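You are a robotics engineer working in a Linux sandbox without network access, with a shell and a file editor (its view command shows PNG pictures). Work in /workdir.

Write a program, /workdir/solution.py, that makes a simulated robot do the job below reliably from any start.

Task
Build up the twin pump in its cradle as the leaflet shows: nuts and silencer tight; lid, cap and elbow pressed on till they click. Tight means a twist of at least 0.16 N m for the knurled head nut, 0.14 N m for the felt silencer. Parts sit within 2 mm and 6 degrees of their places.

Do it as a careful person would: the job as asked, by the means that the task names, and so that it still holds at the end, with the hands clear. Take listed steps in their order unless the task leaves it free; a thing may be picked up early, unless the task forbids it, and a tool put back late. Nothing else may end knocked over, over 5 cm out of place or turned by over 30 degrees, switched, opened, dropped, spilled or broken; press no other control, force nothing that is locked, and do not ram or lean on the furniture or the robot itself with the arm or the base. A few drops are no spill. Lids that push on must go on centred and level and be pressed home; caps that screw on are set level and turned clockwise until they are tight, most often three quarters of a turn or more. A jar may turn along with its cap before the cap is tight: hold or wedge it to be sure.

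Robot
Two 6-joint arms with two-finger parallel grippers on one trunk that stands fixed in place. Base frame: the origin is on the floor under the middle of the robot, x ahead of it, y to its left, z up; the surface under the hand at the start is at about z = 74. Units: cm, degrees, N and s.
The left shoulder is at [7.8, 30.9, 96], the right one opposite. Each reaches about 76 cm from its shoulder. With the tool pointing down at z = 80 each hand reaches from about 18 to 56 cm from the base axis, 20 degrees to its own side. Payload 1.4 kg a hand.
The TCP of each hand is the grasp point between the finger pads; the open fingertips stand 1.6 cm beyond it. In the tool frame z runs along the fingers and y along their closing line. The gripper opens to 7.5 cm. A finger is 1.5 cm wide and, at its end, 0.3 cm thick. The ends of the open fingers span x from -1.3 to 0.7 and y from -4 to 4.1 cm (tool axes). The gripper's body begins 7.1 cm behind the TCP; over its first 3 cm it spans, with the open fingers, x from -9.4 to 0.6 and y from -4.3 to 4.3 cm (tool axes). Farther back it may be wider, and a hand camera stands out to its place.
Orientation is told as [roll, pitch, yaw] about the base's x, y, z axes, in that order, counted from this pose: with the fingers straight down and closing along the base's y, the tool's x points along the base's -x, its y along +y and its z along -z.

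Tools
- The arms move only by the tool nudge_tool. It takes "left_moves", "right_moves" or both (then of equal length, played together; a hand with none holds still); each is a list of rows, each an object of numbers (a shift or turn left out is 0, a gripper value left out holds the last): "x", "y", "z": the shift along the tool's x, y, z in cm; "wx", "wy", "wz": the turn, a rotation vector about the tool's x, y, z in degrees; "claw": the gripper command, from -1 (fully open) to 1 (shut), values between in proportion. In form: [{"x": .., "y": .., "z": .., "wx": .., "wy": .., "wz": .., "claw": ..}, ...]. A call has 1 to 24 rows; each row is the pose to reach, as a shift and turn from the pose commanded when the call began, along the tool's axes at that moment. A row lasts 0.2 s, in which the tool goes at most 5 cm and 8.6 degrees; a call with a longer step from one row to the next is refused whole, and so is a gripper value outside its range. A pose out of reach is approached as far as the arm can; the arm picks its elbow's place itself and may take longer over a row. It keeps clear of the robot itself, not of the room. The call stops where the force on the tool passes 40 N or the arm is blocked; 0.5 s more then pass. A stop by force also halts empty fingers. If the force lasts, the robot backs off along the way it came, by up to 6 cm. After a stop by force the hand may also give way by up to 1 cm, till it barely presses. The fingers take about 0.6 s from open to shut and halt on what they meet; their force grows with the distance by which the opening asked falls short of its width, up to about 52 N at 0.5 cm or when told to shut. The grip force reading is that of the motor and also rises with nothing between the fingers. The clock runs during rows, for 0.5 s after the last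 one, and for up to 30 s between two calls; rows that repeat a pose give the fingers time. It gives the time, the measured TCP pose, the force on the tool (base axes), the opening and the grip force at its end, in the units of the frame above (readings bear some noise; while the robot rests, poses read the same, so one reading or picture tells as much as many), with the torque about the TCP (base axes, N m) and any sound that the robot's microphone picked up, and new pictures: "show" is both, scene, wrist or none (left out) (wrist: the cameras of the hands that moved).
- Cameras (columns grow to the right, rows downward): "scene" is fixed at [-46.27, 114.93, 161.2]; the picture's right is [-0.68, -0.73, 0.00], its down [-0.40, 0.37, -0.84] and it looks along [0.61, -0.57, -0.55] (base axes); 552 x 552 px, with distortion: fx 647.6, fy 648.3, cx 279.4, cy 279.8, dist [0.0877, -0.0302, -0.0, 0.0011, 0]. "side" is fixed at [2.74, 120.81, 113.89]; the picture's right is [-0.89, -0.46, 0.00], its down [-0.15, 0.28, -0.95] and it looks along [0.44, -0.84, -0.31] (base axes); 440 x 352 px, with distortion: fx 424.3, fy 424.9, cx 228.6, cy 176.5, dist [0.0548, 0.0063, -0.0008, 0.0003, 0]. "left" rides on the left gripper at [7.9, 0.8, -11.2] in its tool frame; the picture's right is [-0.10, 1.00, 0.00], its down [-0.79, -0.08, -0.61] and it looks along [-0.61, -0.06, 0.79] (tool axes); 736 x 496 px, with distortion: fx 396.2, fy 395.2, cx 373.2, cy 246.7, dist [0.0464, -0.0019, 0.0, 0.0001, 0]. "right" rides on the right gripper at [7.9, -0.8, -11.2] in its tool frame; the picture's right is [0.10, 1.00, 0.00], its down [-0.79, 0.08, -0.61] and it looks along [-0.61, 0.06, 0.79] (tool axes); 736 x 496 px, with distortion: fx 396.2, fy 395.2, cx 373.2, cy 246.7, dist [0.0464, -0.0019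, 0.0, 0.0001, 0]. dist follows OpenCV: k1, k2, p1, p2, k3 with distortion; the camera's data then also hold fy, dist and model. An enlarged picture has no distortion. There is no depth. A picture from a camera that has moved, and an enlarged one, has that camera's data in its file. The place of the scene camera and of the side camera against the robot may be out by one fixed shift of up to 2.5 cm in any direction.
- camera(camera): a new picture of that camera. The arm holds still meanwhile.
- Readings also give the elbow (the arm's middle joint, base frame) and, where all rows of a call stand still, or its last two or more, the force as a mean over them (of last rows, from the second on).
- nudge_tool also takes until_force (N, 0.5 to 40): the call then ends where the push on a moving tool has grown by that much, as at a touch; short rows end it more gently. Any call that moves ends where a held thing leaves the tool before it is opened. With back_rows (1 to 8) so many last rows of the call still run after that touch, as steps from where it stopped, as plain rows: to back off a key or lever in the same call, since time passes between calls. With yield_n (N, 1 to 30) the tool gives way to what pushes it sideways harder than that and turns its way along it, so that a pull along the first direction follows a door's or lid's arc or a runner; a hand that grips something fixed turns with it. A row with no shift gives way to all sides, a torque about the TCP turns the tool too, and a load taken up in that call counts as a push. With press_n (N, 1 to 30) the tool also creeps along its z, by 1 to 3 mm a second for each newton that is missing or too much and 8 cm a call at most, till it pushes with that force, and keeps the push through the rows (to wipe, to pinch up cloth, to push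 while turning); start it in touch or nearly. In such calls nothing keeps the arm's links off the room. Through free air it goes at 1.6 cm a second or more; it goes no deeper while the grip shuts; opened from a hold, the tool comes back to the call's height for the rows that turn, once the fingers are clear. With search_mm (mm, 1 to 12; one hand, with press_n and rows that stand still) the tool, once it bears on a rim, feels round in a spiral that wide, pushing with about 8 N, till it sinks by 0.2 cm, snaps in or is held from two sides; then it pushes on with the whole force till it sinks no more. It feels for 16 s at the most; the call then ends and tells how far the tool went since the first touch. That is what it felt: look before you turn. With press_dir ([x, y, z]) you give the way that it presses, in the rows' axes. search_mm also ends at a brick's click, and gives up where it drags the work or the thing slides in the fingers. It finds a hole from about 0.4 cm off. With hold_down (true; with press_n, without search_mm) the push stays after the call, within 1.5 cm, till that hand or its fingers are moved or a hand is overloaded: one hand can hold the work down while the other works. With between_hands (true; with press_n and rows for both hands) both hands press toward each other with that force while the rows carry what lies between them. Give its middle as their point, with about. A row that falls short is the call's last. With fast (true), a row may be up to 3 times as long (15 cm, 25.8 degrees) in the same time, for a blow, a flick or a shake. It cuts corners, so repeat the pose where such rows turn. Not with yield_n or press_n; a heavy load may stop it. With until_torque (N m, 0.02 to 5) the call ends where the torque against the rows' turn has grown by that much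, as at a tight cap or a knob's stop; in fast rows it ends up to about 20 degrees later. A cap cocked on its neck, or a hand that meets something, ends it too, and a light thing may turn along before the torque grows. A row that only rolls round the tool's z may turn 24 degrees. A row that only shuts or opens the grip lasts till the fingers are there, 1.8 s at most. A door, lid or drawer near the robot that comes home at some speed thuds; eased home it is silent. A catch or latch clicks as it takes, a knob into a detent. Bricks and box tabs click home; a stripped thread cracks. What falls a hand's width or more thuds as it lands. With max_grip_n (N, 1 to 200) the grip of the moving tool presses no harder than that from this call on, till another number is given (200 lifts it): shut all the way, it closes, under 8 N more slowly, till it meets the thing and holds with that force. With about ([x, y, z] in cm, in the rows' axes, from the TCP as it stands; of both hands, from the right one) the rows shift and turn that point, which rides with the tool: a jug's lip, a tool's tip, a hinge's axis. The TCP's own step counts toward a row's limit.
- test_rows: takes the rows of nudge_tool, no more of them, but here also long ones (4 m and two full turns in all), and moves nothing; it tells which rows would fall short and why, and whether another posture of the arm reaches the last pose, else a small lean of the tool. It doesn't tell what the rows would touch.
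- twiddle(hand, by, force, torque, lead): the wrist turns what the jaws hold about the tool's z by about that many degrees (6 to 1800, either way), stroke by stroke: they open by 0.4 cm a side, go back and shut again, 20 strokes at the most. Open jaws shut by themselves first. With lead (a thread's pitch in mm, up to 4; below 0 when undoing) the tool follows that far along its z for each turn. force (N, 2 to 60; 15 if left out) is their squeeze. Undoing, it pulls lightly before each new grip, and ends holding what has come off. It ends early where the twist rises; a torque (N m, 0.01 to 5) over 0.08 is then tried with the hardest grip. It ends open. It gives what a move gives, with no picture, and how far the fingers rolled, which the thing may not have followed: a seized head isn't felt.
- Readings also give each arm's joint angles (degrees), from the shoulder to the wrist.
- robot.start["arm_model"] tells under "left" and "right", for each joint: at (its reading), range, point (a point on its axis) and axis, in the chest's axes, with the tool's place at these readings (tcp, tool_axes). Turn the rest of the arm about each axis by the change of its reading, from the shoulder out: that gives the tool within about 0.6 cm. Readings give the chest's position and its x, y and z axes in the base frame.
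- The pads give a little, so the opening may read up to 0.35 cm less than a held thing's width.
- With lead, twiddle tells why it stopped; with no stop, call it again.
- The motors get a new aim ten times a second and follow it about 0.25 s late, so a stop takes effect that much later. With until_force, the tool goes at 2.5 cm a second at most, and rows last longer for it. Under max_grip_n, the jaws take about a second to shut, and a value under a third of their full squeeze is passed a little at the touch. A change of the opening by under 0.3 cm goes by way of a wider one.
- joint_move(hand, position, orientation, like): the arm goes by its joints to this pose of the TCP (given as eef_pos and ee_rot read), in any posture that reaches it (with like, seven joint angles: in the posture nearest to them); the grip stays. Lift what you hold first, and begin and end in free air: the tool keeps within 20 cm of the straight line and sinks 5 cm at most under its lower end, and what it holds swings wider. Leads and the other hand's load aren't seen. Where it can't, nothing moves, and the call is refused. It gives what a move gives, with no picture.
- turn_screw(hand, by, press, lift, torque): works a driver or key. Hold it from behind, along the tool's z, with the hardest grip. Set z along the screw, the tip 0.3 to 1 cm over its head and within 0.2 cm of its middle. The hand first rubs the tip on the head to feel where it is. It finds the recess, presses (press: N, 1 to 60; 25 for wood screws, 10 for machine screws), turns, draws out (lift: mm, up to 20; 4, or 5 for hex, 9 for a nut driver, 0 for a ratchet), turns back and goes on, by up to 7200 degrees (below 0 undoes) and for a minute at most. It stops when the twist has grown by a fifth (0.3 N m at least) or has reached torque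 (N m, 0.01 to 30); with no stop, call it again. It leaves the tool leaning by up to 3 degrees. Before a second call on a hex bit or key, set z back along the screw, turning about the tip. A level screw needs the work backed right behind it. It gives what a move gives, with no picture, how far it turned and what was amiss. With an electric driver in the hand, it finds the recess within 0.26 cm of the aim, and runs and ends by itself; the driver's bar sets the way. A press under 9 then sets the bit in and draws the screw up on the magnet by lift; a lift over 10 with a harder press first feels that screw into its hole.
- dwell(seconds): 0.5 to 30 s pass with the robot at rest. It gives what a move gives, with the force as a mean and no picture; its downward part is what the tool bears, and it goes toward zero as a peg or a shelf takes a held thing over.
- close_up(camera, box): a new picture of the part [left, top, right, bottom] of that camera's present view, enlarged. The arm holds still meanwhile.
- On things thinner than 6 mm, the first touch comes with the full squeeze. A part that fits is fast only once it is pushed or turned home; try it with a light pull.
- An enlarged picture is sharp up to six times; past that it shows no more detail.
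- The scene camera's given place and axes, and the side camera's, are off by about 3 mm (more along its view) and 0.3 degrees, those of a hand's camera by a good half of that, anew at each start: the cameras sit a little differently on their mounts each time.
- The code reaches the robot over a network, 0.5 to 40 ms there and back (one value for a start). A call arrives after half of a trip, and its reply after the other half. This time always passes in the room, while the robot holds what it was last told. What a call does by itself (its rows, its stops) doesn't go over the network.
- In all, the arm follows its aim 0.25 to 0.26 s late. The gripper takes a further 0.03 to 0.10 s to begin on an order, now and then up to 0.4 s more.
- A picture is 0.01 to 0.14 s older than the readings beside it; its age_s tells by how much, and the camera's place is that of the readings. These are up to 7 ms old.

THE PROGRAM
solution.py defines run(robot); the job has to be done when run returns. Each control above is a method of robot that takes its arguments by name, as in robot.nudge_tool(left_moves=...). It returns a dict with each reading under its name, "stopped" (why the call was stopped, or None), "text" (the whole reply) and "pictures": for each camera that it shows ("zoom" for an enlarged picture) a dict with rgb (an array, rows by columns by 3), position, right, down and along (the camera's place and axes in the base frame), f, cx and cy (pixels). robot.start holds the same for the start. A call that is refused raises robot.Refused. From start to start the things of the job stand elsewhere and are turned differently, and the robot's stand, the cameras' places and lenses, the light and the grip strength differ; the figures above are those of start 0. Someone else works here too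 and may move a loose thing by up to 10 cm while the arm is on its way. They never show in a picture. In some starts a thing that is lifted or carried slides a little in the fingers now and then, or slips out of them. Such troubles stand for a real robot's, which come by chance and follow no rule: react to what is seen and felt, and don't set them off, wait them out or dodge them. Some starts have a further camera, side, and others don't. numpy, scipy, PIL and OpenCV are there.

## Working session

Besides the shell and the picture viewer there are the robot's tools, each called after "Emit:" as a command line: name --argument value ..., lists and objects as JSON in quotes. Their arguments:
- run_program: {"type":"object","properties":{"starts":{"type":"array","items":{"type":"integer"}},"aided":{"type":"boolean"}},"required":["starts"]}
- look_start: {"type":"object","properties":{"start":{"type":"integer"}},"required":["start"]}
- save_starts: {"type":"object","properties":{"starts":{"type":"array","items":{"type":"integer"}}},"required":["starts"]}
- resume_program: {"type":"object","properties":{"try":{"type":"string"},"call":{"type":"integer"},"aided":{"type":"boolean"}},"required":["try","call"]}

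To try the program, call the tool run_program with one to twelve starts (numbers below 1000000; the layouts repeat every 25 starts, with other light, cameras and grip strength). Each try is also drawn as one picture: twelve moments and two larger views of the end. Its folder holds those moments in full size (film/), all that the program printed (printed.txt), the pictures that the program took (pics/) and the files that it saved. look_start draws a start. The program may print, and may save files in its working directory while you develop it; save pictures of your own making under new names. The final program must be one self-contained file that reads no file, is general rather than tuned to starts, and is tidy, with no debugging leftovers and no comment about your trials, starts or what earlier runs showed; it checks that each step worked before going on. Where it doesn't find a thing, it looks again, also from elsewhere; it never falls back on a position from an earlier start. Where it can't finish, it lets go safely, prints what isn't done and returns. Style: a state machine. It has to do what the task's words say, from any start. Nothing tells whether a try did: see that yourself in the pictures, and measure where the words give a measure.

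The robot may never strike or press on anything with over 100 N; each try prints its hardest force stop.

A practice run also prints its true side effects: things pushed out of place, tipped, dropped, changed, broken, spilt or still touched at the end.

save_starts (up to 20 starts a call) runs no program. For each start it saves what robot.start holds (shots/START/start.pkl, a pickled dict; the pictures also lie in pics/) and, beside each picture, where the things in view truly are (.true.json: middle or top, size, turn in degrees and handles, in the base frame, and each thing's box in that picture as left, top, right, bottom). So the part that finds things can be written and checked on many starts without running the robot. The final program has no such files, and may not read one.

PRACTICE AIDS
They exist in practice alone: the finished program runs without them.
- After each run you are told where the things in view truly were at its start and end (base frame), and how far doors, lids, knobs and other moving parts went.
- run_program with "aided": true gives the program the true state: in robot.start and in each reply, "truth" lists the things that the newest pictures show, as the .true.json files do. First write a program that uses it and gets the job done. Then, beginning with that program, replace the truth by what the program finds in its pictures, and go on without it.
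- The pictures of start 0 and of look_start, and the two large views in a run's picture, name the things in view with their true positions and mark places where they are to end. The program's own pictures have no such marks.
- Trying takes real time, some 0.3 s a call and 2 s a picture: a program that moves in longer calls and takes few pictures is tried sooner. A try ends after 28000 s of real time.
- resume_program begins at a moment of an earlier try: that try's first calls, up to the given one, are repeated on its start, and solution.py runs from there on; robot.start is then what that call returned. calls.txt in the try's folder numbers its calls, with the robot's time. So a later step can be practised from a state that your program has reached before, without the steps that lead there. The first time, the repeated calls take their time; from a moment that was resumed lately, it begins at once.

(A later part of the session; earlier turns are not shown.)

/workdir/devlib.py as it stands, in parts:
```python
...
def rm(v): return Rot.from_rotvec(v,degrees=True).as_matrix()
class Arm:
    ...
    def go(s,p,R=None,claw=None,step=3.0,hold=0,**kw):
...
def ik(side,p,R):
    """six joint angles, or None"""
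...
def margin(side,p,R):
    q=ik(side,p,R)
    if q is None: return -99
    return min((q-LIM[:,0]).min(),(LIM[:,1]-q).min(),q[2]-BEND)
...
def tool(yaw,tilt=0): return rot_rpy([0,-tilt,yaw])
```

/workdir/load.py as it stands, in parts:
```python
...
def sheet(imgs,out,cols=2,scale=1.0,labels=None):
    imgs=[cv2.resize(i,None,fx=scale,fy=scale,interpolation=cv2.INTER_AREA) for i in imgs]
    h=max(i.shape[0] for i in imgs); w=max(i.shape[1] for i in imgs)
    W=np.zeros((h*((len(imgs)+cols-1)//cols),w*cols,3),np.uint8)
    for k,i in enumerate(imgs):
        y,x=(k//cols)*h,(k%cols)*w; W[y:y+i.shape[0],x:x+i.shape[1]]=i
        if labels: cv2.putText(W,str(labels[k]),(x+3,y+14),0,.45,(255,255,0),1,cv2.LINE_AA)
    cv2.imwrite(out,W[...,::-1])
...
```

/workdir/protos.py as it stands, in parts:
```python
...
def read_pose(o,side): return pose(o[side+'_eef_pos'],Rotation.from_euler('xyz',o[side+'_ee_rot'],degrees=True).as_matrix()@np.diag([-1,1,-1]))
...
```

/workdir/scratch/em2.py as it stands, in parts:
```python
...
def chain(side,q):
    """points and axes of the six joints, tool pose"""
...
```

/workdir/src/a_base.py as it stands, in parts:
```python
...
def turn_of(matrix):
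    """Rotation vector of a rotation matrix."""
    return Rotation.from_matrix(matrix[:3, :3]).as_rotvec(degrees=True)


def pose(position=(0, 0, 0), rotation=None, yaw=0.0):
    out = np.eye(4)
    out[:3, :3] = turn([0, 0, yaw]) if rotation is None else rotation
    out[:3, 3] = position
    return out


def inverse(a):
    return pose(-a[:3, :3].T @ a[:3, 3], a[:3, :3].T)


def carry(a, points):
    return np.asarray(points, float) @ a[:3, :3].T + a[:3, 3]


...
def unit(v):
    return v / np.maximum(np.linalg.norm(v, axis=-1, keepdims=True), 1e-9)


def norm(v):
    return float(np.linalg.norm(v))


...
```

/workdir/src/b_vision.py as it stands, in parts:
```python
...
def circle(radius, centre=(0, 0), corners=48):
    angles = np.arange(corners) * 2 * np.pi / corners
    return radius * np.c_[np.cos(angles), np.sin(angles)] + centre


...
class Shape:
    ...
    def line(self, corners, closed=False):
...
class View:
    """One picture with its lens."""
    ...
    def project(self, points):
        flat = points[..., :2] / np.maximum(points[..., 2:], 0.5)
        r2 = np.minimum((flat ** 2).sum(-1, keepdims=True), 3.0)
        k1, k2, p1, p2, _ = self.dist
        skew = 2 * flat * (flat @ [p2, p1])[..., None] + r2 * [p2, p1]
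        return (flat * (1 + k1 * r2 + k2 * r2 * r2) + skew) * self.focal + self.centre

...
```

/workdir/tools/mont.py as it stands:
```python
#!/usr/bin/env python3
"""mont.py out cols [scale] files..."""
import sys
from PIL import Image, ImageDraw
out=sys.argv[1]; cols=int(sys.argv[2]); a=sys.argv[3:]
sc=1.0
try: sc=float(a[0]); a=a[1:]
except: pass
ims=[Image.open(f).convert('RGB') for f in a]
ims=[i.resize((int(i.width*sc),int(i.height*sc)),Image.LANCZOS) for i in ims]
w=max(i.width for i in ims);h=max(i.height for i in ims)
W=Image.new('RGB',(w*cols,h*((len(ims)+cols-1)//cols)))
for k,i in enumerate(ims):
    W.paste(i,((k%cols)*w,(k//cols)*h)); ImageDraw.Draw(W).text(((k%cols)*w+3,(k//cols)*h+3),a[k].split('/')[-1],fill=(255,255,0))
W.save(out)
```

```bash
cd /workdir && cat > scratch/em3.py <<'EOF'
import sys; sys.path.insert(0,'scratch')
from em2 import *
def jac(side,q):
    P,A,T=chain(side,q); J=np.zeros((6,6))
    for k in range(6):
        d=np.zeros(6); d[k]=1e-4; T2=chain(side,q+d)[2]
        J[:3,k]=(T2[:3,3]-T[:3,3])/1e-4; J[3:,k]=turn_of(T2[:3,:3]@T[:3,:3].T)/1e-4
    return P,J,T
def feats(side,q,kinds,o):
    P,J,T=jac(side,q); cols=[]; sd=[]
    R=T[:3,:3]; B=np.zeros((6,6)); B[:3,:3]=B[3:,3:]=R
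    if 'joint' in kinds: cols+=list(J.T); sd+=[2.5]*6
    if 'tool' in kinds: cols+=list(B.T); sd+=[.2]*3+[1]*3
    if 'world' in kinds:
        W=np.eye(6); W[:3,3:]=np.radians(np.cross(np.eye(3),T[:3,3]-[40,26,74]).T); cols+=list(W.T); sd+=[.2]*3+[.3]*3
    # gravity torque per joint
    masses=[((P[1]+P[2])/2,1.0,1),((P[2]+P[3])/2,1.0,2),(P[4],.6,3),(carry(T,[-2,0,-12]),.7,5)]
    tau=np.zeros(6)
    for k in range(6):
        ax=unit(J[3:,k])
        for p,m,j in masses:
            if j>=k: tau[k]+=ax@np.cross(p-P[k],[0,0,-m*9.8])/100
    if 'grav' in kinds:
        for k in range(1,6): cols.append(J[:,k]*tau[k]); sd.append(1.0)
    if 'scale' in kinds:
        for k in range(6): cols.append(J[:,k]*(q[k]-[0,10,90,70,90,0][k])/100); sd.append(1.0)
    if 'dir' in kinds:
        qc=dl.ik(side,*o['cmd'])
        for k in range(6): cols.append(J[:,k]*np.clip((qc[k]-q[k])/.3,-1,1)); sd.append(.3)
    return np.array(cols).T,np.array(sd),tau
for kinds in (['joint'],['joint','tool'],['joint','world'],['joint','grav'],['joint','tool','world'],['joint','tool','grav'],['joint','tool','world','grav'],['joint','tool','world','grav','dir'],['joint','tool','world','grav','scale']):
  print(kinds)
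  for st in (1,2,4,17):
    side,C,M,out=pickle.load(open('scratch/em_%d.pkl'%st,'rb'))
    X=[];Y=[]
    for o in out:
        q=dl.ik(side,o['read'][:3,3],o['read'][:3,:3]); F,sd,tau=feats(side,q,kinds,o)
        X.append(F); Y.append(np.r_[o['true'][:3,3]-o['read'][:3,3],turn_of(o['true'][:3,:3]@o['read'][:3,:3].T)])
    X=np.array(X);Y=np.array(Y); w=np.array([1/.03]*3+[1/.1]*3)
    A=(X*w[None,:,None]).reshape(-1,X.shape[2]); b=(Y*w).ravel()
    x=np.linalg.solve(A.T@A+np.diag(1/sd**2),A.T@b); r=Y-X@x
    print('  ',st,np.round(np.sqrt((r**2).mean(0))*[10,10,10,1,1,1],2), x if len(kinds)>=4 or 'grav' in kinds else '')
EOF
./py scratch/em3.py
```

```text
['joint']
   1 [0.54 1.11 0.86 0.4  0.26 0.17] 
   2 [0.67 1.08 0.9  0.26 0.17 0.13] 
   4 [0.99 2.22 1.67 0.41 0.19 0.17] 
   17 [1.35 1.93 1.63 0.31 0.23 0.14] 
['joint', 'tool']
   1 [0.63 0.89 0.8  0.2  0.16 0.16] 
   2 [0.59 0.98 0.82 0.14 0.14 0.13] 
   4 [1.25 1.59 1.54 0.19 0.16 0.17] 
   17 [1.2  1.43 1.53 0.21 0.21 0.14] 
['joint', 'world']
   1 [0.44 0.72 0.45 0.21 0.26 0.17] 
   2 [0.39 0.74 0.39 0.21 0.14 0.13] 
   4 [0.5  0.89 0.45 0.23 0.18 0.16] 
   17 [0.54 0.86 0.39 0.18 0.2  0.14] 
['joint', 'grav']
   1 [0.51 1.02 0.61 0.24 0.21 0.16] [ 0.62  0.65  0.26 -0.47  0.68 -2.67 -0.09  0.11  0.28  1.81  0.47]
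   2 [0.68 1.15 0.51 0.2  0.18 0.13] [ 1.01 -2.49  4.39 -2.98  2.37  2.84  0.09 -0.33  0.4   0.53  0.05]
   4 [0.86 1.98 0.69 0.22 0.2  0.17] [-0.5   3.08 -3.46  2.03 -0.38 -1.04 -0.16  0.45 -0.08  2.51  0.92]
   17 [1.25 1.68 0.61 0.22 0.28 0.15] [-1.65  2.88 -3.91  1.75 -2.79  2.4  -0.17  0.56  0.15  1.86  0.86]
['joint', 'tool', 'world']
   1 [0.41 0.71 0.44 0.14 0.14 0.16] 
   2 [0.36 0.73 0.4  0.14 0.13 0.13] 
   4 [0.45 0.9  0.48 0.14 0.14 0.17] 
   17 [0.46 0.79 0.4  0.16 0.17 0.14] 
['joint', 'tool', 'grav']
   1 [0.51 0.88 0.58 0.2  0.14 0.16] [ 0.57  0.36 -1.03  0.15  0.61 -2.36 -0.    0.01  0.3  -0.17 -0.16  0.36 -0.05  0.27  0.4   1.54  0.75]
   2 [0.55 0.96 0.47 0.14 0.13 0.13] [ 0.97 -2.41  3.89 -2.93  2.33  2.44  0.12 -0.02  0.    0.06 -0.05 -0.36  0.09 -0.26  0.58  1.5   0.38]
   4 [1.01 1.56 0.69 0.22 0.22 0.17] [-0.51  2.65 -5.16  3.22 -0.4  -0.9  -0.05  0.01  0.62 -0.07 -0.03  0.13 -0.13  0.58  0.59  2.36  1.51]
   17 [1.02 1.4  0.64 0.22 0.27 0.15] [-1.63  2.42 -5.77  2.88 -2.8   2.05 -0.05 -0.05  0.57 -0.01  0.11  0.43 -0.13  0.75  0.57  1.93  0.9 ]
['joint', 'tool', 'world', 'grav']
   1 [0.38 0.69 0.43 0.12 0.11 0.16] [ 0.49 -0.07  1.7   0.1   0.79 -2.57  0.05  0.02  0.15 -0.2  -0.08  0.38  0.91 -0.19  0.35 -0.2  -1.    0.1   0.01 -0.1   0.76  1.39  0.36]
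   2 [0.35 0.71 0.38 0.12 0.11 0.13] [ 1.03 -0.63 -0.26 -1.63  2.5   2.42  0.05 -0.02  0.04  0.    0.02 -0.34 -0.3  -0.04 -0.2  -0.3  -0.43  0.08  0.04  0.15  0.39  1.47  0.35]
   4 [0.41 0.86 0.43 0.12 0.11 0.17] [-0.29 -0.06  1.41  2.99 -0.46 -0.63  0.07  0.02  0.11  0.06 -0.09  0.06  1.7  -0.13 -0.11 -0.01 -0.91 -0.09  0.04 -0.24  0.99  1.28  0.87]
   17 [0.42 0.77 0.39 0.14 0.14 0.14] [-1.96  0.07  0.72  2.38 -2.85  2.73  0.06 -0.01  0.07 -0.08  0.04  0.46  0.55  0.11 -0.11 -0.15 -0.91  1.02  0.03 -0.06  0.97  1.19  0.23]
['joint', 'tool', 'world', 'grav', 'dir']
   1 [0.38 0.45 0.39 0.1  0.12 0.1 ] [ 0.43  0.37  1.1   0.24  0.74 -2.66  0.05  0.03  0.01 -0.21 -0.1   0.37  0.86 -0.21  0.26 -0.17 -1.13  0.14  0.   -0.06  0.53  1.05  0.47 -0.14 -0.04 -0.01 -0.01 -0.05
 -0.03]
   2 [0.29 0.5  0.35 0.08 0.11 0.08] [ 0.95 -0.32 -0.6  -1.51  2.44  2.32  0.05 -0.02  0.01 -0.   -0.03 -0.33 -0.28 -0.06 -0.15 -0.3  -0.61  0.11  0.04  0.18  0.27  0.91  0.53 -0.14 -0.03 -0.01 -0.01 -0.11
 -0.  ]
   4 [0.39 0.62 0.33 0.09 0.1  0.11] [-0.38  0.58  0.96  3.11 -0.51 -0.73  0.05  0.02  0.05  0.04 -0.1   0.08  1.63 -0.14 -0.07 -0.04 -1.12 -0.06  0.02 -0.24  0.85  1.04  0.39 -0.15 -0.04  0.01 -0.01 -0.08
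 -0.03]
   17 [0.33 0.43 0.33 0.1  0.12 0.08] [-1.81  0.27  0.23  2.61 -2.78  2.95  0.06  0.01 -0.02 -0.09 -0.    0.45  0.51  0.03 -0.14 -0.12 -1.07  1.06  0.05 -0.03  0.7   0.7   0.17 -0.19 -0.03  0.03 -0.02 -0.09
 -0.04]
['joint', 'tool', 'world', 'grav', 'scale']
   1 [0.36 0.67 0.43 0.12 0.12 0.14] [ 0.51  0.61  0.77  0.06  0.8  -2.55  0.05  0.02  0.1  -0.19 -0.07  0.38  0.71 -0.18  0.41 -0.2  -1.08  0.12 -0.01 -0.    0.62  1.26  1.07 -0.89 -0.43 -0.1  -0.06  0.07
 -0.02]
   2 [0.34 0.7  0.37 0.11 0.1  0.12] [ 1.11 -0.65 -0.26 -1.64  2.54  2.42  0.04 -0.03  0.07  0.   -0.04 -0.33 -0.22 -0.06  0.   -0.39 -0.69  0.1   0.09  0.15  0.3   0.67  1.32 -0.41 -0.85 -0.26 -0.29 -1.23
  0.05]
   4 [0.41 0.83 0.44 0.11 0.12 0.15] [-0.13  1.15  0.07  3.06 -0.44 -0.6   0.08  0.02  0.07  0.04 -0.11  0.06  1.53 -0.09 -0.01 -0.07 -1.09 -0.11 -0.04 -0.08  0.8   0.87  0.76 -1.13  0.57  0.18  0.14 -0.62
 -0.07]
   17 [0.42 0.77 0.38 0.13 0.14 0.13] [-1.92  0.16  0.62  2.38 -2.85  2.73  0.06 -0.01  0.07 -0.07  0.03  0.46  0.52  0.1   0.01 -0.14 -1.08  0.99  0.09 -0.09  1.04  0.8   0.36 -0.61 -0.73  0.21  0.29 -0.84
 -0.04]
```

```bash
cd /workdir
cat > solution.py <<'EOF'
import sys; sys.path.insert(0,'/workdir/scratch')
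from em2 import *
from devlib import Arm as DArm
def run(robot):
    log=[]; res=[]
    for side,P in (('left',[36,48,90]),):
        A=DArm(robot,side,log)
        A.go(np.r_[P[:2],98],dl.tool(0,5),step=4.5); A.go(P,dl.tool(20,5),step=3)
        q0=dl.ik(side,A.cp,A.cR); q=q0.copy()
        sg=np.array([1,1,-1,1,1,1.])
        def to(q,hold=0,step=3):
            T=chain(side,q)[2]; o=A.go(T[:3,3],T[:3,:3],hold=hold,step=step); res.append((q.copy(),dl.ik(side,A.p,A.R),A.f,o['time_s']))
        for st,n in ((.25,10),(-.25,14),(.1,25),(-.6,6),(.6,6)):
            for _ in range(n):
                q=q+st*sg; to(q)
            to(q); to(q,hold=5)
        rng=np.random.default_rng(0)
        for _ in range(40):
            q=q0+rng.normal(size=6)*1.2; to(q)
        # aim after joint_move
        o=robot.joint_move(hand=side,position=[36,48,90],orientation=[0,-5,20]); print(o['text'][:300])
        o=robot.joint_move(hand=side,position=[30,58,92],orientation=[0,-5,-60]); print(o['text'][:120])
    pickle.dump(res,open('log.pkl','wb'))
EOF
```

```text
(no output)
```

Emit:
run_program --starts '[2,4]'

```text
start 2: the program crashed; ended at 0 s after 0 calls; force stops 0; side effects: none; picture: runs/010_start2/film.png
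truly, at the start (base frame, cm): twin cylinder sleeve middle [60.2, 43.5, 75.6], turned 71.0 degrees; pegged valve plate middle [61.8, 26.3, 74.8], turned 43.0 degrees; reed valve middle [24.1, 63.9, 74.4], turned 94.0 degrees; head gasket middle [40.5, 63.0, 75.8], turned -90.0 degrees; black intake head middle [49.4, 49.6, 75.1], turned 129.0 degrees; twin cylinder sleeve middle [60.7, 11.4, 75.6], turned -19.0 degrees; pegged valve plate middle [41.0, 2.5, 74.8], turned -96.0 degrees; reed valve middle [26.6, 7.2, 74.4], turned 57.0 degrees; head gasket middle [57.0, -21.0, 75.8], turned -90.0 degrees; silver outlet head middle [26.8, -19.9, 75.1], turned 62.0 degrees; copper link pipe middle [29.0, 21.0, 76.4], turned -90.0 degrees; twin pump capacitor middle [63.1, 62.2, 77.6], turned 97.0 degrees; knurled head nut middle [31.8, 34.2, 74.7], turned 147.0 degrees; knurled head nut middle [54.1, 60.6, 74.7], turned 68.0 degrees; knurled head nut middle [57.6, 0.5, 74.7], turned -123.0 degrees; knurled head nut middle [47.7, -6.4, 74.7], turned 75.0 degrees
truly, at the end (base frame, cm): twin cylinder sleeve middle [60.2, 43.5, 75.6], turned 71.0 degrees; pegged valve plate middle [61.8, 26.3, 74.8], turned 43.0 degrees; reed valve middle [24.1, 63.9, 74.4], turned 94.0 degrees; head gasket middle [40.5, 63.0, 75.8], turned -90.0 degrees; black intake head middle [49.4, 49.6, 75.1], turned 129.0 degrees; twin cylinder sleeve middle [60.7, 11.4, 75.6], turned -19.0 degrees; pegged valve plate middle [41.0, 2.5, 74.8], turned -96.0 degrees; reed valve middle [26.6, 7.2, 74.4], turned 57.0 degrees; head gasket middle [57.0, -21.0, 75.8], turned -90.0 degrees; silver outlet head middle [26.8, -19.9, 75.1], turned 62.0 degrees; copper link pipe middle [29.0, 21.0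, 76.4], turned -90.0 degrees; twin pump capacitor middle [63.1, 62.2, 77.6], turned 97.0 degrees; knurled head nut middle [31.8, 34.2, 74.7], turned 147.0 degrees; knurled head nut middle [54.1, 60.6, 74.7], turned 68.0 degrees; knurled head nut middle [57.6, 0.5, 74.7], turned -123.0 degrees; knurled head nut middle [47.7, -6.4, 74.7], turned 75.0 degrees
Traceback (most recent call last):
  File "solution.py", line 2, in <module>
    from em2 import *
  File "/workdir/scratch/em2.py", line 1, in <module>
    from protos import *
ModuleNotFoundError: No module named 'protos'

start 4: the program crashed; ended at 0 s after 0 calls; force stops 0; side effects: none; picture: runs/010_start4/film.png
truly, at the start (base frame, cm): twin cylinder sleeve middle [50.2, 72.6, 75.6], turned -46.0 degrees; pegged valve plate middle [42.4, 39.4, 74.8], turned -164.0 degrees; reed valve middle [52.4, 34.9, 74.4], turned -16.0 degrees; head gasket middle [40.6, 62.9, 75.8], turned -88.0 degrees; black intake head middle [56.7, 62.6, 75.1], turned 93.0 degrees; twin cylinder sleeve middle [40.1, 3.4, 75.6], turned -1.0 degrees; pegged valve plate middle [48.9, 3.6, 74.8], turned -95.0 degrees; reed valve middle [24.9, -18.3, 74.4], turned -35.0 degrees; head gasket middle [57.0, -21.0, 75.8], turned -90.0 degrees; silver outlet head middle [49.9, -9.3, 75.1], turned -41.0 degrees; copper link pipe middle [29.0, 21.0, 76.4], turned -90.0 degrees; twin pump capacitor middle [38.2, 54.2, 77.6], turned 82.0 degrees; knurled head nut middle [64.0, 28.9, 74.7], turned 43.0 degrees; knurled head nut middle [30.9, 36.8, 74.7], turned 120.0 degrees; knurled head nut middle [64.6, -2.6, 74.7], turned 93.0 degrees; knurled head nut middle [61.8, 23.5, 74.7], turned -139.0 degrees
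truly, at the end (base frame, cm): twin cylinder sleeve middle [50.2, 72.6, 75.6], turned -46.0 degrees; pegged valve plate middle [42.4, 39.4, 74.8], turned -164.0 degrees; reed valve middle [52.4, 34.9, 74.4], turned -16.0 degrees; head gasket middle [40.6, 62.9, 75.8], turned -88.0 degrees; black intake head middle [56.7, 62.6, 75.1], turned 93.0 degrees; twin cylinder sleeve middle [40.1, 3.4, 75.6], turned -1.0 degrees; pegged valve plate middle [48.9, 3.6, 74.8], turned -95.0 degrees; reed valve middle [24.9, -18.3, 74.4], turned -35.0 degrees; head gasket middle [57.0, -21.0, 75.8], turned -90.0 degrees; silver outlet head middle [49.9, -9.3, 75.1], turned -41.0 degrees; copper link pipe middle [29.0, 21.0, 76.4], turned -90.0 degrees; twin pump capacitor middle [38.2, 54.2, 77.6], turned 82.0 degrees; knurled head nut middle [64.0, 28.9, 74.7], turned 43.0 degrees; knurled head nut middle [30.9, 36.8, 74.7], turned 120.0 degrees; knurled head nut middle [64.6, -2.6, 74.7], turned 93.0 degrees; knurled head nut middle [61.8, 23.5, 74.7], turned -139.0 degrees
Traceback (most recent call last):
  File "solution.py", line 2, in <module>
    from em2 import *
  File "/workdir/scratch/em2.py", line 1, in <module>
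    from protos import *
ModuleNotFoundError: No module named 'protos'
```

```bash
cd /workdir && sed -i "1s#.*#import sys; sys.path[:0]=['/workdir/scratch','/workdir']#" solution.py && python3 -c "import solution"
```

```text
(no output)
```

Emit:
run_program --starts '[2,4]' --aided true

```text
start 2: the program ran to its end; ended at 94 s after 115 calls; force stops 0; side effects: none; picture: runs/011_start2/film.png
truly, at the start (base frame, cm): twin cylinder sleeve middle [60.2, 43.5, 75.6], turned 71.0 degrees; pegged valve plate middle [61.8, 26.3, 74.8], turned 43.0 degrees; reed valve middle [24.1, 63.9, 74.4], turned 94.0 degrees; head gasket middle [40.5, 63.0, 75.8], turned -90.0 degrees; black intake head middle [49.4, 49.6, 75.1], turned 129.0 degrees; twin cylinder sleeve middle [60.7, 11.4, 75.6], turned -19.0 degrees; pegged valve plate middle [41.0, 2.5, 74.8], turned -96.0 degrees; reed valve middle [26.6, 7.2, 74.4], turned 57.0 degrees; head gasket middle [57.0, -21.0, 75.8], turned -90.0 degrees; silver outlet head middle [26.8, -19.9, 75.1], turned 62.0 degrees; copper link pipe middle [29.0, 21.0, 76.4], turned -90.0 degrees; twin pump capacitor middle [63.1, 62.2, 77.6], turned 97.0 degrees; knurled head nut middle [31.8, 34.2, 74.7], turned 147.0 degrees; knurled head nut middle [54.1, 60.6, 74.7], turned 68.0 degrees; knurled head nut middle [57.6, 0.5, 74.7], turned -123.0 degrees; knurled head nut middle [47.7, -6.4, 74.7], turned 75.0 degrees
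truly, at the end (base frame, cm): twin cylinder sleeve middle [60.2, 43.5, 75.6], turned 71.0 degrees; pegged valve plate middle [61.8, 26.3, 74.8], turned 43.0 degrees; reed valve middle [24.1, 63.9, 74.4], turned 94.0 degrees; head gasket middle [40.5, 63.0, 75.8], turned -90.0 degrees; black intake head middle [49.4, 49.6, 75.1], turned 129.0 degrees; twin cylinder sleeve middle [60.7, 11.4, 75.6], turned -19.0 degrees; pegged valve plate middle [41.0, 2.5, 74.8], turned -96.0 degrees; reed valve middle [26.6, 7.2, 74.4], turned 57.0 degrees; head gasket middle [57.0, -21.0, 75.8], turned -90.0 degrees; silver outlet head middle [26.8, -19.9, 75.1], turned 62.0 degrees; copper link pipe middle [29.0, 21.0, 76.4], turned -90.0 degrees; twin pump capacitor middle [63.1, 62.2, 77.6], turned 97.0 degrees; knurled head nut middle [31.8, 34.2, 74.7], turned 147.0 degrees; knurled head nut middle [54.1, 60.6, 74.7], turned 68.0 degrees; knurled head nut middle [57.6, 0.5, 74.7], turned -123.0 degrees; knurled head nut middle [47.7, -6.4, 74.7], turned 75.0 degrees
time_s: 92.7
left_eef_pos: [36.34, 48.26, 90.49]
left_ee_rot: [0.0, -6.4, 19.7]
left_wrist_force: [-0.3, 1.0, 3.4]
left_ft_torque: [-0.09, -0.01, -0.07]
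left_width: 7.52
left_finger_force: 0.0
left_joint angles: [-30.3, 23.3, 0.0, 92.8, 57.7, 88.8, -10.5]
left_elbow: [16.57, 36.42, 120.24]
right_eef
time_s: 94.0
left_eef_pos: [29.98, 58.1, 91.44]
left_ee_rot: [-0.7, -4.6, -59.6]
left_wrist_force: [1.0, -1.1, -0.8]
lef

start 4: the program ran to its end; ended at 91 s after 115 calls; force stops 0; side effects: none; picture: runs/011_start4/film.png
truly, at the start (base frame, cm): twin cylinder sleeve middle [50.2, 72.6, 75.6], turned -46.0 degrees; pegged valve plate middle [42.4, 39.4, 74.8], turned -164.0 degrees; reed valve middle [52.4, 34.9, 74.4], turned -16.0 degrees; head gasket middle [40.6, 62.9, 75.8], turned -88.0 degrees; black intake head middle [56.7, 62.6, 75.1], turned 93.0 degrees; twin cylinder sleeve middle [40.1, 3.4, 75.6], turned -1.0 degrees; pegged valve plate middle [48.9, 3.6, 74.8], turned -95.0 degrees; reed valve middle [24.9, -18.3, 74.4], turned -35.0 degrees; head gasket middle [57.0, -21.0, 75.8], turned -90.0 degrees; silver outlet head middle [49.9, -9.3, 75.1], turned -41.0 degrees; copper link pipe middle [29.0, 21.0, 76.4], turned -90.0 degrees; twin pump capacitor middle [38.2, 54.2, 77.6], turned 82.0 degrees; knurled head nut middle [64.0, 28.9, 74.7], turned 43.0 degrees; knurled head nut middle [30.9, 36.8, 74.7], turned 120.0 degrees; knurled head nut middle [64.6, -2.6, 74.7], turned 93.0 degrees; knurled head nut middle [61.8, 23.5, 74.7], turned -139.0 degrees
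truly, at the end (base frame, cm): twin cylinder sleeve middle [50.2, 72.6, 75.6], turned -46.0 degrees; pegged valve plate middle [42.4, 39.4, 74.8], turned -164.0 degrees; reed valve middle [52.4, 34.9, 74.4], turned -16.0 degrees; head gasket middle [40.6, 62.9, 75.8], turned -88.0 degrees; black intake head middle [56.7, 62.6, 75.1], turned 93.0 degrees; twin cylinder sleeve middle [40.1, 3.4, 75.6], turned -1.0 degrees; pegged valve plate middle [48.9, 3.6, 74.8], turned -95.0 degrees; reed valve middle [24.9, -18.3, 74.4], turned -35.0 degrees; head gasket middle [57.0, -21.0, 75.8], turned -90.0 degrees; silver outlet head middle [49.9, -9.3, 75.1], turned -41.0 degrees; copper link pipe middle [29.0, 21.0, 76.4], turned -90.0 degrees; twin pump capacitor middle [38.2, 54.2, 77.6], turned 82.0 degrees; knurled head nut middle [64.0, 28.9, 74.7], turned 43.0 degrees; knurled head nut middle [30.9, 36.8, 74.7], turned 120.0 degrees; knurled head nut middle [64.6, -2.6, 74.7], turned 93.0 degrees; knurled head nut middle [61.8, 23.5, 74.7], turned -139.0 degrees
time_s: 89.8
left_eef_pos: [36.3, 48.29, 90.46]
left_ee_rot: [-0.2, -6.5, 20.1]
left_wrist_force: [-5.2, -1.0, 0.6]
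left_ft_torque: [0.0, -0.13, -0.09]
left_width: 7.5
left_finger_force: 0.0
left_joint angles: [-30.5, 23.1, 0.0, 93.0, 57.4, 88.7, -10.3]
left_elbow: [16.24, 36.07, 120.24]
right_eef_p
time_s: 91.0
left_eef_pos: [30.3, 58.23, 91.68]
left_ee_rot: [0.0, -4.5, -59.9]
left_wrist_force: [8.3, 4.9, 1.8]
left_f
```

```bash
cd /workdir && cat > tools/plot.py <<'EOF'
import numpy as np, cv2
COL=[(0,0,255),(0,160,0),(255,0,0),(0,140,255),(200,0,200),(120,120,0),(0,0,0)]
def plot(series,w=700,h=200,title='',dots=False):
    img=np.full((h,w,3),255,np.uint8)
    series=[(np.arange(len(s)),np.array(s)) if not isinstance(s,tuple) else (np.array(s[0]),np.array(s[1])) for s in series]
    x0,x1=min(s[0].min() for s in series),max(s[0].max() for s in series); y0,y1=min(s[1].min() for s in series),max(s[1].max() for s in series)
    f=lambda x,y:(int(40+(x-x0)/(x1-x0+1e-9)*(w-50)),int(h-15-(y-y0)/(y1-y0+1e-9)*(h-30)))
    for y in np.linspace(y0,y1,5): cv2.line(img,f(x0,y),f(x1,y),(225,225,225)); cv2.putText(img,'%.2f'%y,(0,f(x0,y)[1]+3),0,.35,(0,0,0))
    for x in np.linspace(x0,x1,6): cv2.putText(img,'%.1f'%x,(f(x,y0)[0]-12,h-2),0,.35,(0,0,0))
    if y0<0<y1: cv2.line(img,f(x0,0),f(x1,0),(150,150,150))
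    for k,(x,y) in enumerate(series):
        p=[f(a,b) for a,b in zip(x,y)]
        for a in p: cv2.circle(img,a,2,COL[k%7],-1)
        if not dots:
            for a,b in zip(p,p[1:]): cv2.line(img,a,b,COL[k%7],1,cv2.LINE_AA)
    cv2.putText(img,title,(45,11),0,.45,(0,0,0)); return img
def grid(imgs,out,cols=2):
    while len(imgs)%cols: imgs.append(np.zeros_like(imgs[0]))
    cv2.imwrite(out,np.vstack([np.hstack(imgs[i:i+cols]) for i in range(0,len(imgs),cols)]))
EOF
cat > scratch/fr1.py <<'EOF'
import pickle,numpy as np
from tools.plot import *
R=[pickle.load(open('runs/011_start%d/log.pkl'%s,'rb')) for s in (2,4)]
im=[]
for k in range(6):
    im.append(plot([[r[0][k]-R[0][0][0][k] for r in R[0]]]+[[r[1][k]-R[0][0][0][k] for r in x] for x in R],title='J%d'%(k+1)))
    im.append(plot([[r[0][k]-r[1][k] for r in x] for x in R],title='lag J%d'%(k+1)))
grid(im,'/tmp/p.png')
EOF
./py scratch/fr1.py
```

```text
(no output)
```

View /tmp/p.png

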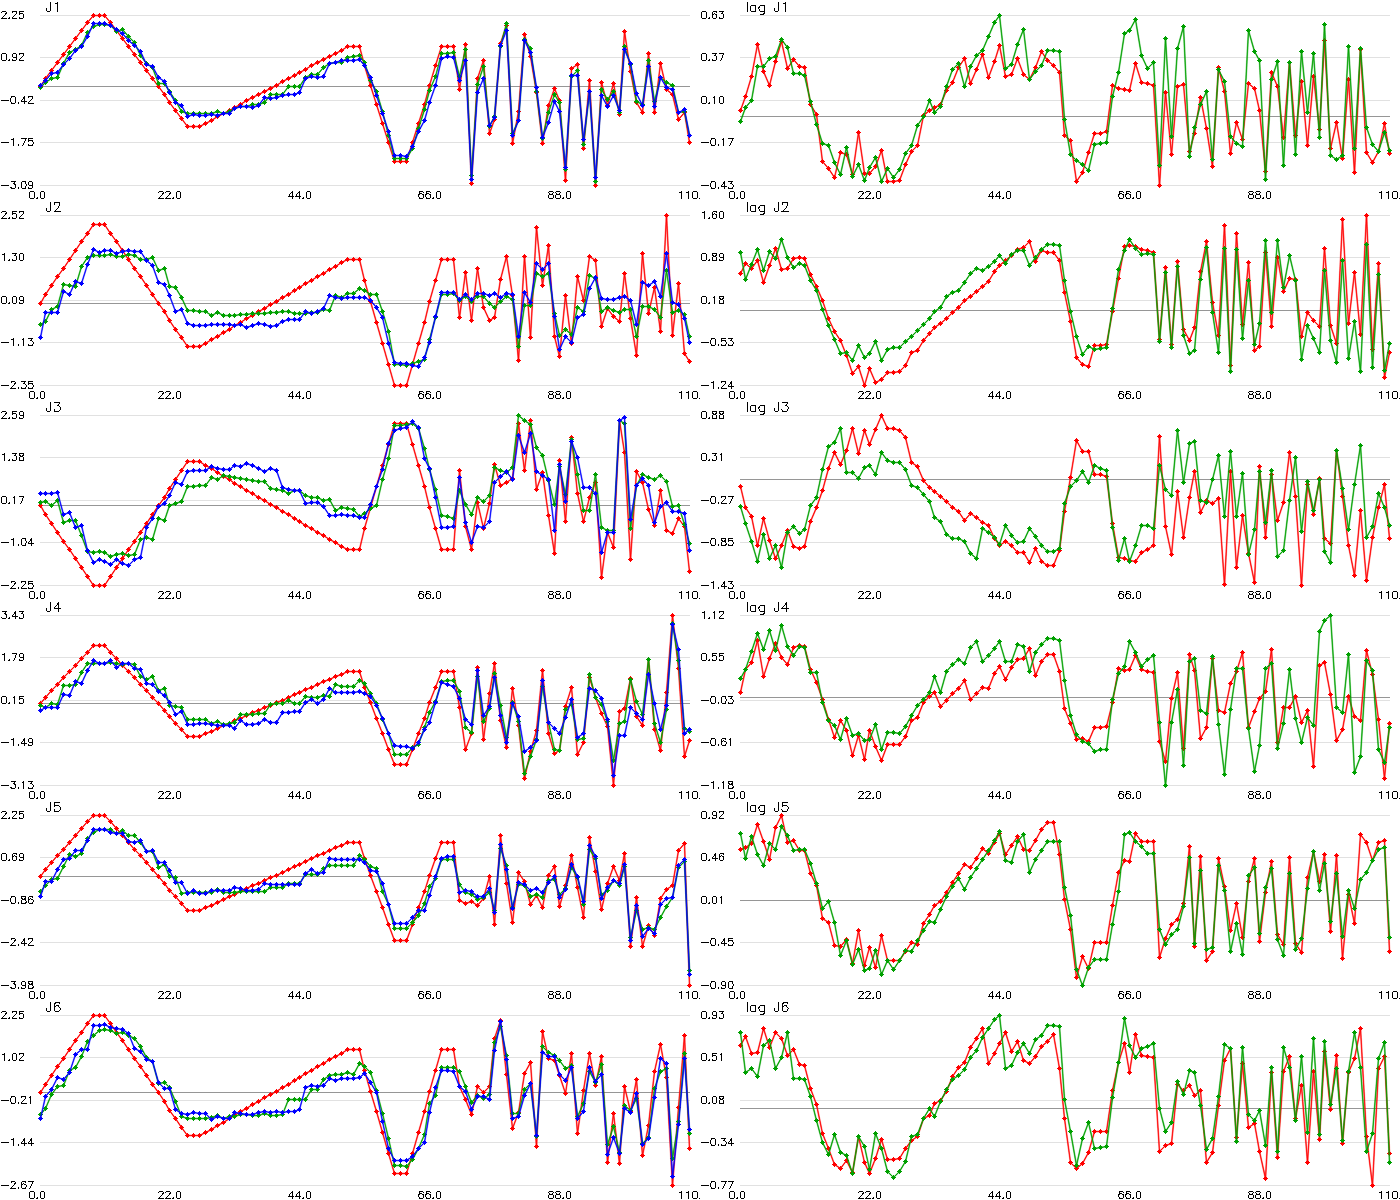

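```bash
cd /workdir
cat > scratch/far.py <<'EOF'
import json,glob,numpy as np,devlib as dl
def rmax(tilt,off=0,z=75.3,roll=0):
    best=0
    for r in np.arange(40,80,.25):
        R=dl.rm([0,0,off])@dl.tool(0,tilt)@dl.rm([0,0,roll])
        if dl.margin('left',[6+r,30,z],R)>4: best=r
    return best
for t in (0,10,20,30,35,40,45,50): print(t,[rmax(t,o) for o in (0,20,40,60,75,90)],'cam z %.1f'%(1.3+11.3*np.cos(np.radians(t))-7.9*np.sin(np.radians(t))))
for t in (40,50,60,70,80): print('roll',t,[rmax(t,0,76.5,r) for r in (0,45,90,115)])
for s in range(25):
    th={}
    for f in glob.glob('shots/%d/pics/*.true.json'%s):
        for t in json.load(open(f))['things']: th[(t['name'],tuple(t['centre']))]=t
    out=[]
    for t in th.values():
        c=np.array(t['centre']); d=[c[:2]-[6,30],c[:2]-[6,-30]]; k=int(np.linalg.norm(d[1])<np.linalg.norm(d[0])); r=np.linalg.norm(d[k]); az=np.degrees(np.arctan2(d[k][1],d[k][0]))
        n=t['name'].split(); n=n[0] if n[-1]=='head' else 'reed' if n[0]=='reed' else n[-1]
        off=abs((t['yaw']+90-az+90)%180-90)
        if n in('black','silver','plate','reed','gasket'):
            if r>rmax(40,off)-1: out.append('%s %.0f/%.0f'%(n,r,off))
        elif r>62: out.append('%s %.0f'%(n,r))
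    print(s,len(th),out)
EOF
./py scratch/far.py
```

```text
0 [np.float64(49.0), np.float64(49.25), np.float64(50.0), np.float64(51.0), np.float64(52.0), np.float64(53.25)] cam z 12.6
10 [np.float64(53.25), np.float64(53.25), np.float64(53.25), np.float64(53.25), np.float64(53.25), np.float64(53.25)] cam z 11.1
20 [np.float64(57.5), np.float64(57.25), np.float64(56.5), np.float64(55.25), np.float64(54.25), np.float64(53.25)] cam z 9.2
30 [np.float64(61.75), np.float64(61.25), np.float64(59.75), np.float64(57.25), np.float64(55.25), np.float64(52.75)] cam z 7.1
35 [np.float64(63.75), np.float64(63.0), np.float64(61.25), np.float64(58.25), np.float64(55.5), np.float64(52.5)] cam z 6.0
40 [np.float64(65.5), np.float64(64.75), np.float64(62.75), np.float64(59.0), np.float64(55.75), np.float64(52.0)] cam z 4.9
45 [np.float64(67.25), np.float64(66.5), np.float64(64.0), np.float64(60.0), np.float64(55.75), np.float64(51.5)] cam z 3.7
50 [np.float64(69.0), np.float64(68.25), np.float64(65.5), np.float64(60.75), np.float64(56.0), np.float64(50.75)] cam z 2.5
roll 40 [np.float64(65.5), np.float64(66.5), np.float64(68.75), np.float64(70.25)]
roll 50 [np.float64(69.0), np.float64(69.75), np.float64(71.5), np.float64(72.75)]
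roll 60 [np.float64(72.0), np.float64(72.5), np.float64(73.5), np.float64(74.25)]
roll 70 [np.float64(74.0), np.float64(74.25), np.float64(74.75), np.float64(75.0)]
roll 80 [np.float64(75.25), np.float64(75.0), np.float64(74.75), np.float64(56.25)]
0 16 ['nut 70']
1 16 ['black 64/28', 'nut 63']
2 16 ['capacitor 66']
3 16 ['black 73/21', 'capacitor 62']
4 16 ['nut 65']
5 16 ['black 69/24']
6 16 ['plate 66/41', 'black 74/1']
7 16 ['reed 60/63', 'black 60/55', 'sleeve 63', 'nut 63']
8 16 ['black 71/82', 'gasket 65/39']
9 16 ['plate 62/67', 'black 60/90', 'plate 57/85', 'capacitor 66']
10 16 ['black 63/44']
11 16 ['plate 64/84']
12 16 ['black 69/0']
13 16 ['black 61/66', 'capacitor 64', 'nut 74']
14 16 ['black 68/85', 'nut 63']
15 16 ['black 68/72']
16 16 ['black 72/59']
17 16 ['gasket 65/39', 'nut 71']
18 16 ['plate 55/82', 'black 73/87']
19 16 ['plate 60/77', 'black 64/62', 'plate 65/57']
20 16 ['black 65/1']
21 16 ['black 67/55', 'nut 64']
22 16 []
23 16 ['black 69/47', 'nut 64']
24 16 ['black 73/46']
```

```bash
cd /workdir && cat > scratch/hand1.py <<'EOF'
from protos import *
log=pickle.load(open('runs/008_start15/log.pkl','rb'))
z=[o for o in log if o.get('side')=='scene']
imgs=[]
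for o in z:
    v=View(o['pictures']['zoom']); T=pose(*o['pose']); img=v.rgb.copy()
    W=inverse(v.stated)@T
    def px(p): return tuple(int(x) for x in v.project(carry(W,np.array(p,float))))
    cv2.line(img,px([0,0,0]),px([5,0,0]),(255,0,0)); cv2.line(img,px([0,0,0]),px([0,5,0]),(0,255,0)); cv2.line(img,px([0,0,1.5]),px([0,0,-17]),(0,0,255))
    cv2.circle(img,px([7.9,.8,-11.3]),4,(255,255,0))
    imgs.append(img)
sheet(imgs,'/tmp/h.png',3,.9)
EOF
./py scratch/hand1.py
```

```text
(no output)
```

View /tmp/h.png

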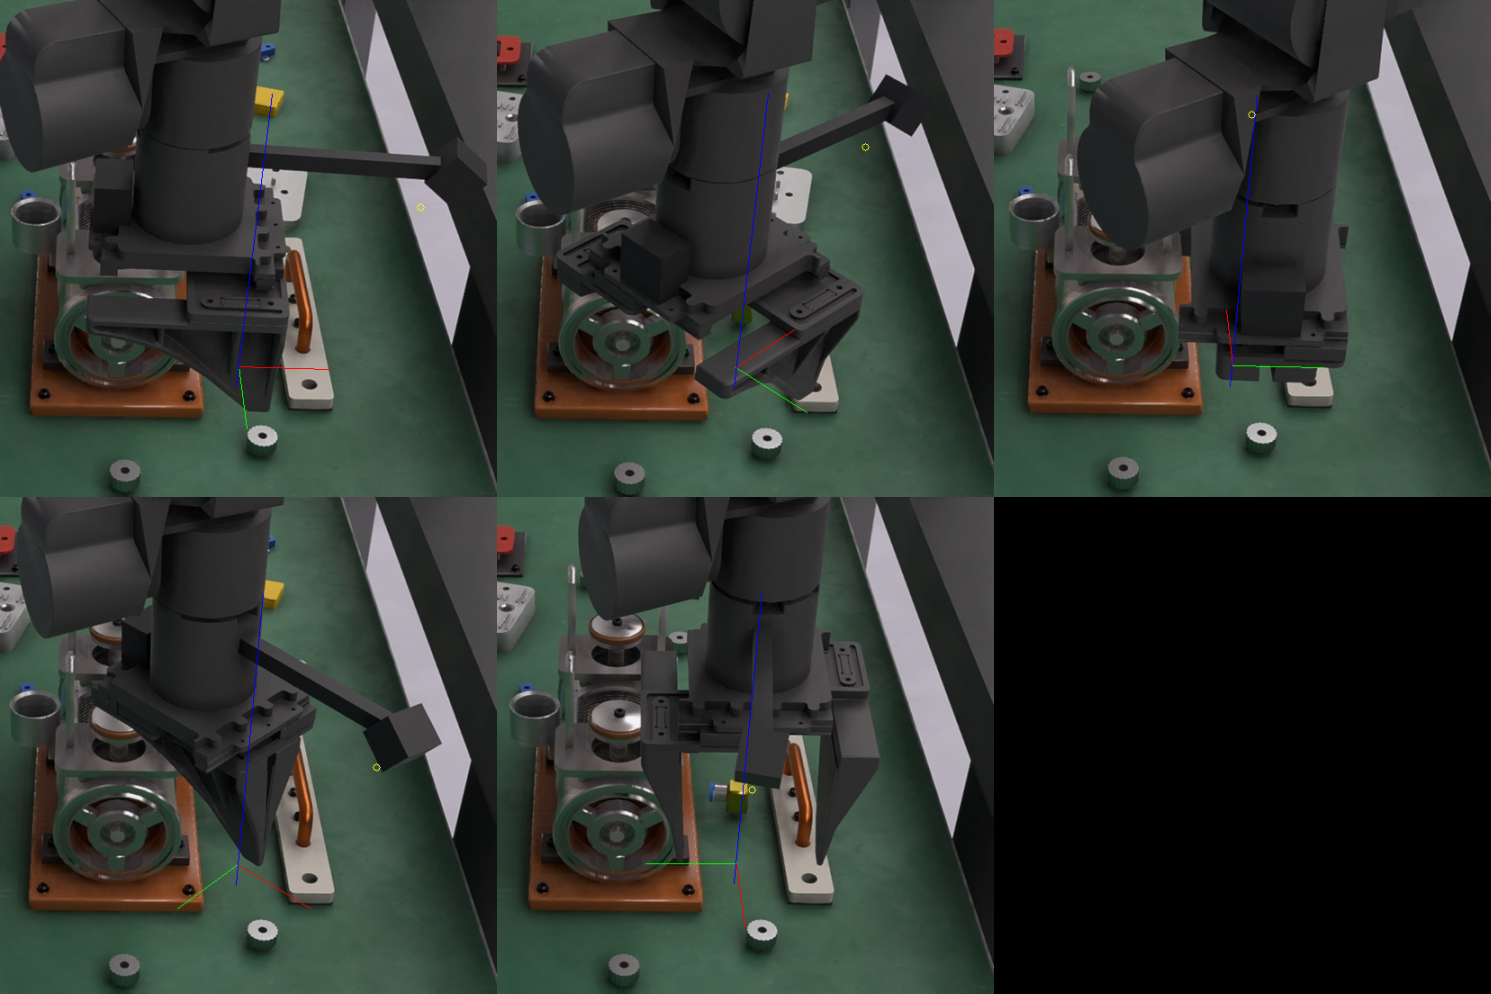

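```bash
cd /workdir && cat > scratch/chk.py <<'EOF'
from protos import *
import devlib as dl
for s in range(25):
    d=pickle.load(open('shots/%d/start.pkl'%s,'rb'))
    if s==0: print(d.keys()); print(d['arm_model']['left']); 
    e=[]
    for side in('left','right'):
        T=read_pose(d,side); q=dl.ik(side,T[:3,3],T[:3,:3]); j=np.array(d[side+'_joint angles']); e.append(np.abs(q-j[[0,1,3,4,5,6]]).max())
    print(s,d['chest position'],np.array(d['left_eef_pos']),np.array(d['right_eef_pos']),np.round(e,2),list(d['pictures']))
EOF
./py scratch/chk.py; python3 tools/mont.py /tmp/m1.png 4 0.68 shots/{3,6,8,9,13,15,18,19}/pics/000_scene.png
```

```text
dict_keys(['stopped', 'text', 'time_s', 'left_eef_pos', 'left_ee_rot', 'left_wrist_force', 'left_ft_torque', 'left_width', 'left_finger_force', 'left_joint angles', 'left_elbow', 'right_eef_pos', 'right_ee_rot', 'right_wrist_force', 'right_ft_torque', 'right_width', 'right_finger_force', 'right_joint angles', 'right_elbow', 'chest position', 'chest axes', 'pictures', 'arm_model'])
{'at': [-25.66, 4.69, 0.0, 92.46, 84.26, 90.47, -25.38], 'range': [[-148.0, 173.0], [-88.0, 118.0], [0.0, 0.0], [2.0, 175.0], [-88.0, 88.0], [2.0, 178.0], [-118.0, 118.0]], 'point': [[6.0, 30.0, -4.09], [7.8, 30.86, 0.0], [7.8, 30.86, 0.0], [9.75, 31.8, 26.31], [32.33, 42.65, 29.22], [35.73, 44.28, 21.72], [32.08, 42.56, 18.29]], 'axis': [[0.0, 0.0, -1.0], [-0.4331, 0.9014, 0.0], [0.0, 0.0, 0.0], [-0.4331, 0.9014, 0.0], [-0.4331, 0.9014, 0.0], [0.9011, 0.4329, -0.0246], [0.0257, 0.0033, 0.9997]], 'slides': [False, False, False, False, False, False, False], 'tcp': [27.34, 42.5, 5.31], 'tool_axes': [[-0.9997, -0.0048, 0.0257], [-0.0048, 1.0, -0.0032], [-0.0257, -0.0033, -0.9997]]}
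0 [0.0, -0.0, 96.01] [ 27.33  42.51 101.31] [ 39.65 -30.37  88.48] [0.04 0.11] ['scene', 'right', 'left', 'side']
1 [-0.01, -0.01, 96.0] [ 28.89  38.05 101.27] [ 39.79 -30.44  88.43] [0.06 0.05] ['scene', 'right', 'left', 'side']
2 [0.01, 0.01, 96.0] [ 25.01  33.73 101.16] [ 39.71 -30.17  88.44] [0.06 0.09] ['scene', 'right', 'left', 'side']
3 [-0.01, 0.01, 95.99] [ 25.96  29.92 101.18] [ 39.8  -30.18  88.43] [0.08 0.07] ['scene', 'right', 'left', 'side']
4 [-0.01, 0.01, 96.01] [ 25.51  30.49 101.24] [ 39.89 -30.33  88.49] [0.06 0.04] ['scene', 'right', 'left', 'side']
5 [0.01, -0.0, 96.0] [ 25.95  34.61 101.23] [ 39.95 -30.37  88.48] [0.05 0.09] ['scene', 'right', 'left', 'side']
6 [-0.0, -0.01, 96.01] [ 29.13  33.7  101.27] [ 40.08 -30.47  88.42] [0.06 0.09] ['scene', 'right', 'left', 'side']
7 [-0.0, 0.01, 96.0] [ 29.69  31.13 101.32] [ 39.82 -30.13  88.41] [0.04 0.06] ['scene', 'right', 'left', 'side']
8 [0.01, -0.0, 96.01] [ 30.72  30.05 101.26] [ 30.1  -34.63 101.27] [0.06 0.06] ['scene', 'right', 'left', 'side']
9 [-0.01, 0.0, 96.02] [ 28.83  32.42 101.24] [ 39.96 -30.41  88.47] [0.06 0.09] ['scene', 'right', 'left', 'side']
10 [0.0, 0.01, 96.01] [ 25.44  30.56 101.24] [ 39.91 -30.37  88.5 ] [0.06 0.07] ['scene', 'right', 'left', 'side']
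11 [-0.02, -0.0, 96.0] [ 25.9   30.13 101.27] [ 40.07 -30.43  88.52] [0.06 0.05] ['scene', 'right', 'left', 'side']
12 [-0.0, 0.01, 96.01] [ 28.76  31.61 101.33] [ 39.85 -30.21  88.42] [0.08 0.09] ['scene', 'right', 'left', 'side']
13 [0.01, -0.01, 96.0] [ 26.85  39.7  101.32] [ 39.69 -30.39  88.46] [0.08 0.1 ] ['scene', 'right', 'left', 'side']
14 [0.01, 0.01, 96.01] [ 30.5   46.34 101.4 ] [ 39.72 -30.17  88.42] [0.04 0.1 ] ['scene', 'right', 'left', 'side']
15 [0.0, -0.0, 95.99] [ 26.93  39.66 101.27] [ 39.98 -30.38  88.49] [0.1  0.04] ['scene', 'right', 'left', 'side']
16 [-0.01, 0.01, 96.01] [ 27.7   34.5  101.29] [ 39.76 -30.17  88.39] [0.06 0.13] ['scene', 'right', 'left', 'side']
17 [0.0, -0.0, 95.98] [ 27.25   3.42 101.36] [ 30.92 -24.76 101.31] [0.08 0.11] ['scene', 'right', 'left', 'side']
18 [0.0, -0.0, 95.99] [ 25.92  30.02 101.25] [ 39.87 -30.36  88.47] [0.08 0.09] ['scene', 'right', 'left', 'side']
19 [0.0, -0.0, 96.0] [ 25.81  30.05 101.21] [ 40.08 -30.43  88.4 ] [0.06 0.09] ['scene', 'right', 'left', 'side']
20 [0.01, 0.01, 95.99] [ 29.51  26.11 101.29] [ 40.04 -30.4   88.53] [0.08 0.1 ] ['scene', 'right', 'left', 'side']
21 [0.0, -0.0, 96.0] [ 25.88  34.74 101.26] [ 40.02 -30.41  88.49] [0.07 0.1 ] ['scene', 'right', 'left', 'side']
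22 [0.0, 0.02, 95.99] [ 27.32  32.81 101.27] [ 39.46 -29.74  88.54] [0.06 0.09] ['scene', 'right', 'left', 'side']
23 [0.01, -0.01, 96.0] [ 28.34  33.4  101.26] [ 39.93 -30.42  88.45] [0.1  0.07] ['scene', 'right', 'left', 'side']
24 [0.01, -0.0, 95.99] [ 24.59  33.7  101.24] [ 39.91 -29.63  88.52] [0.05 0.06] ['scene', 'right', 'left', 'side']
```

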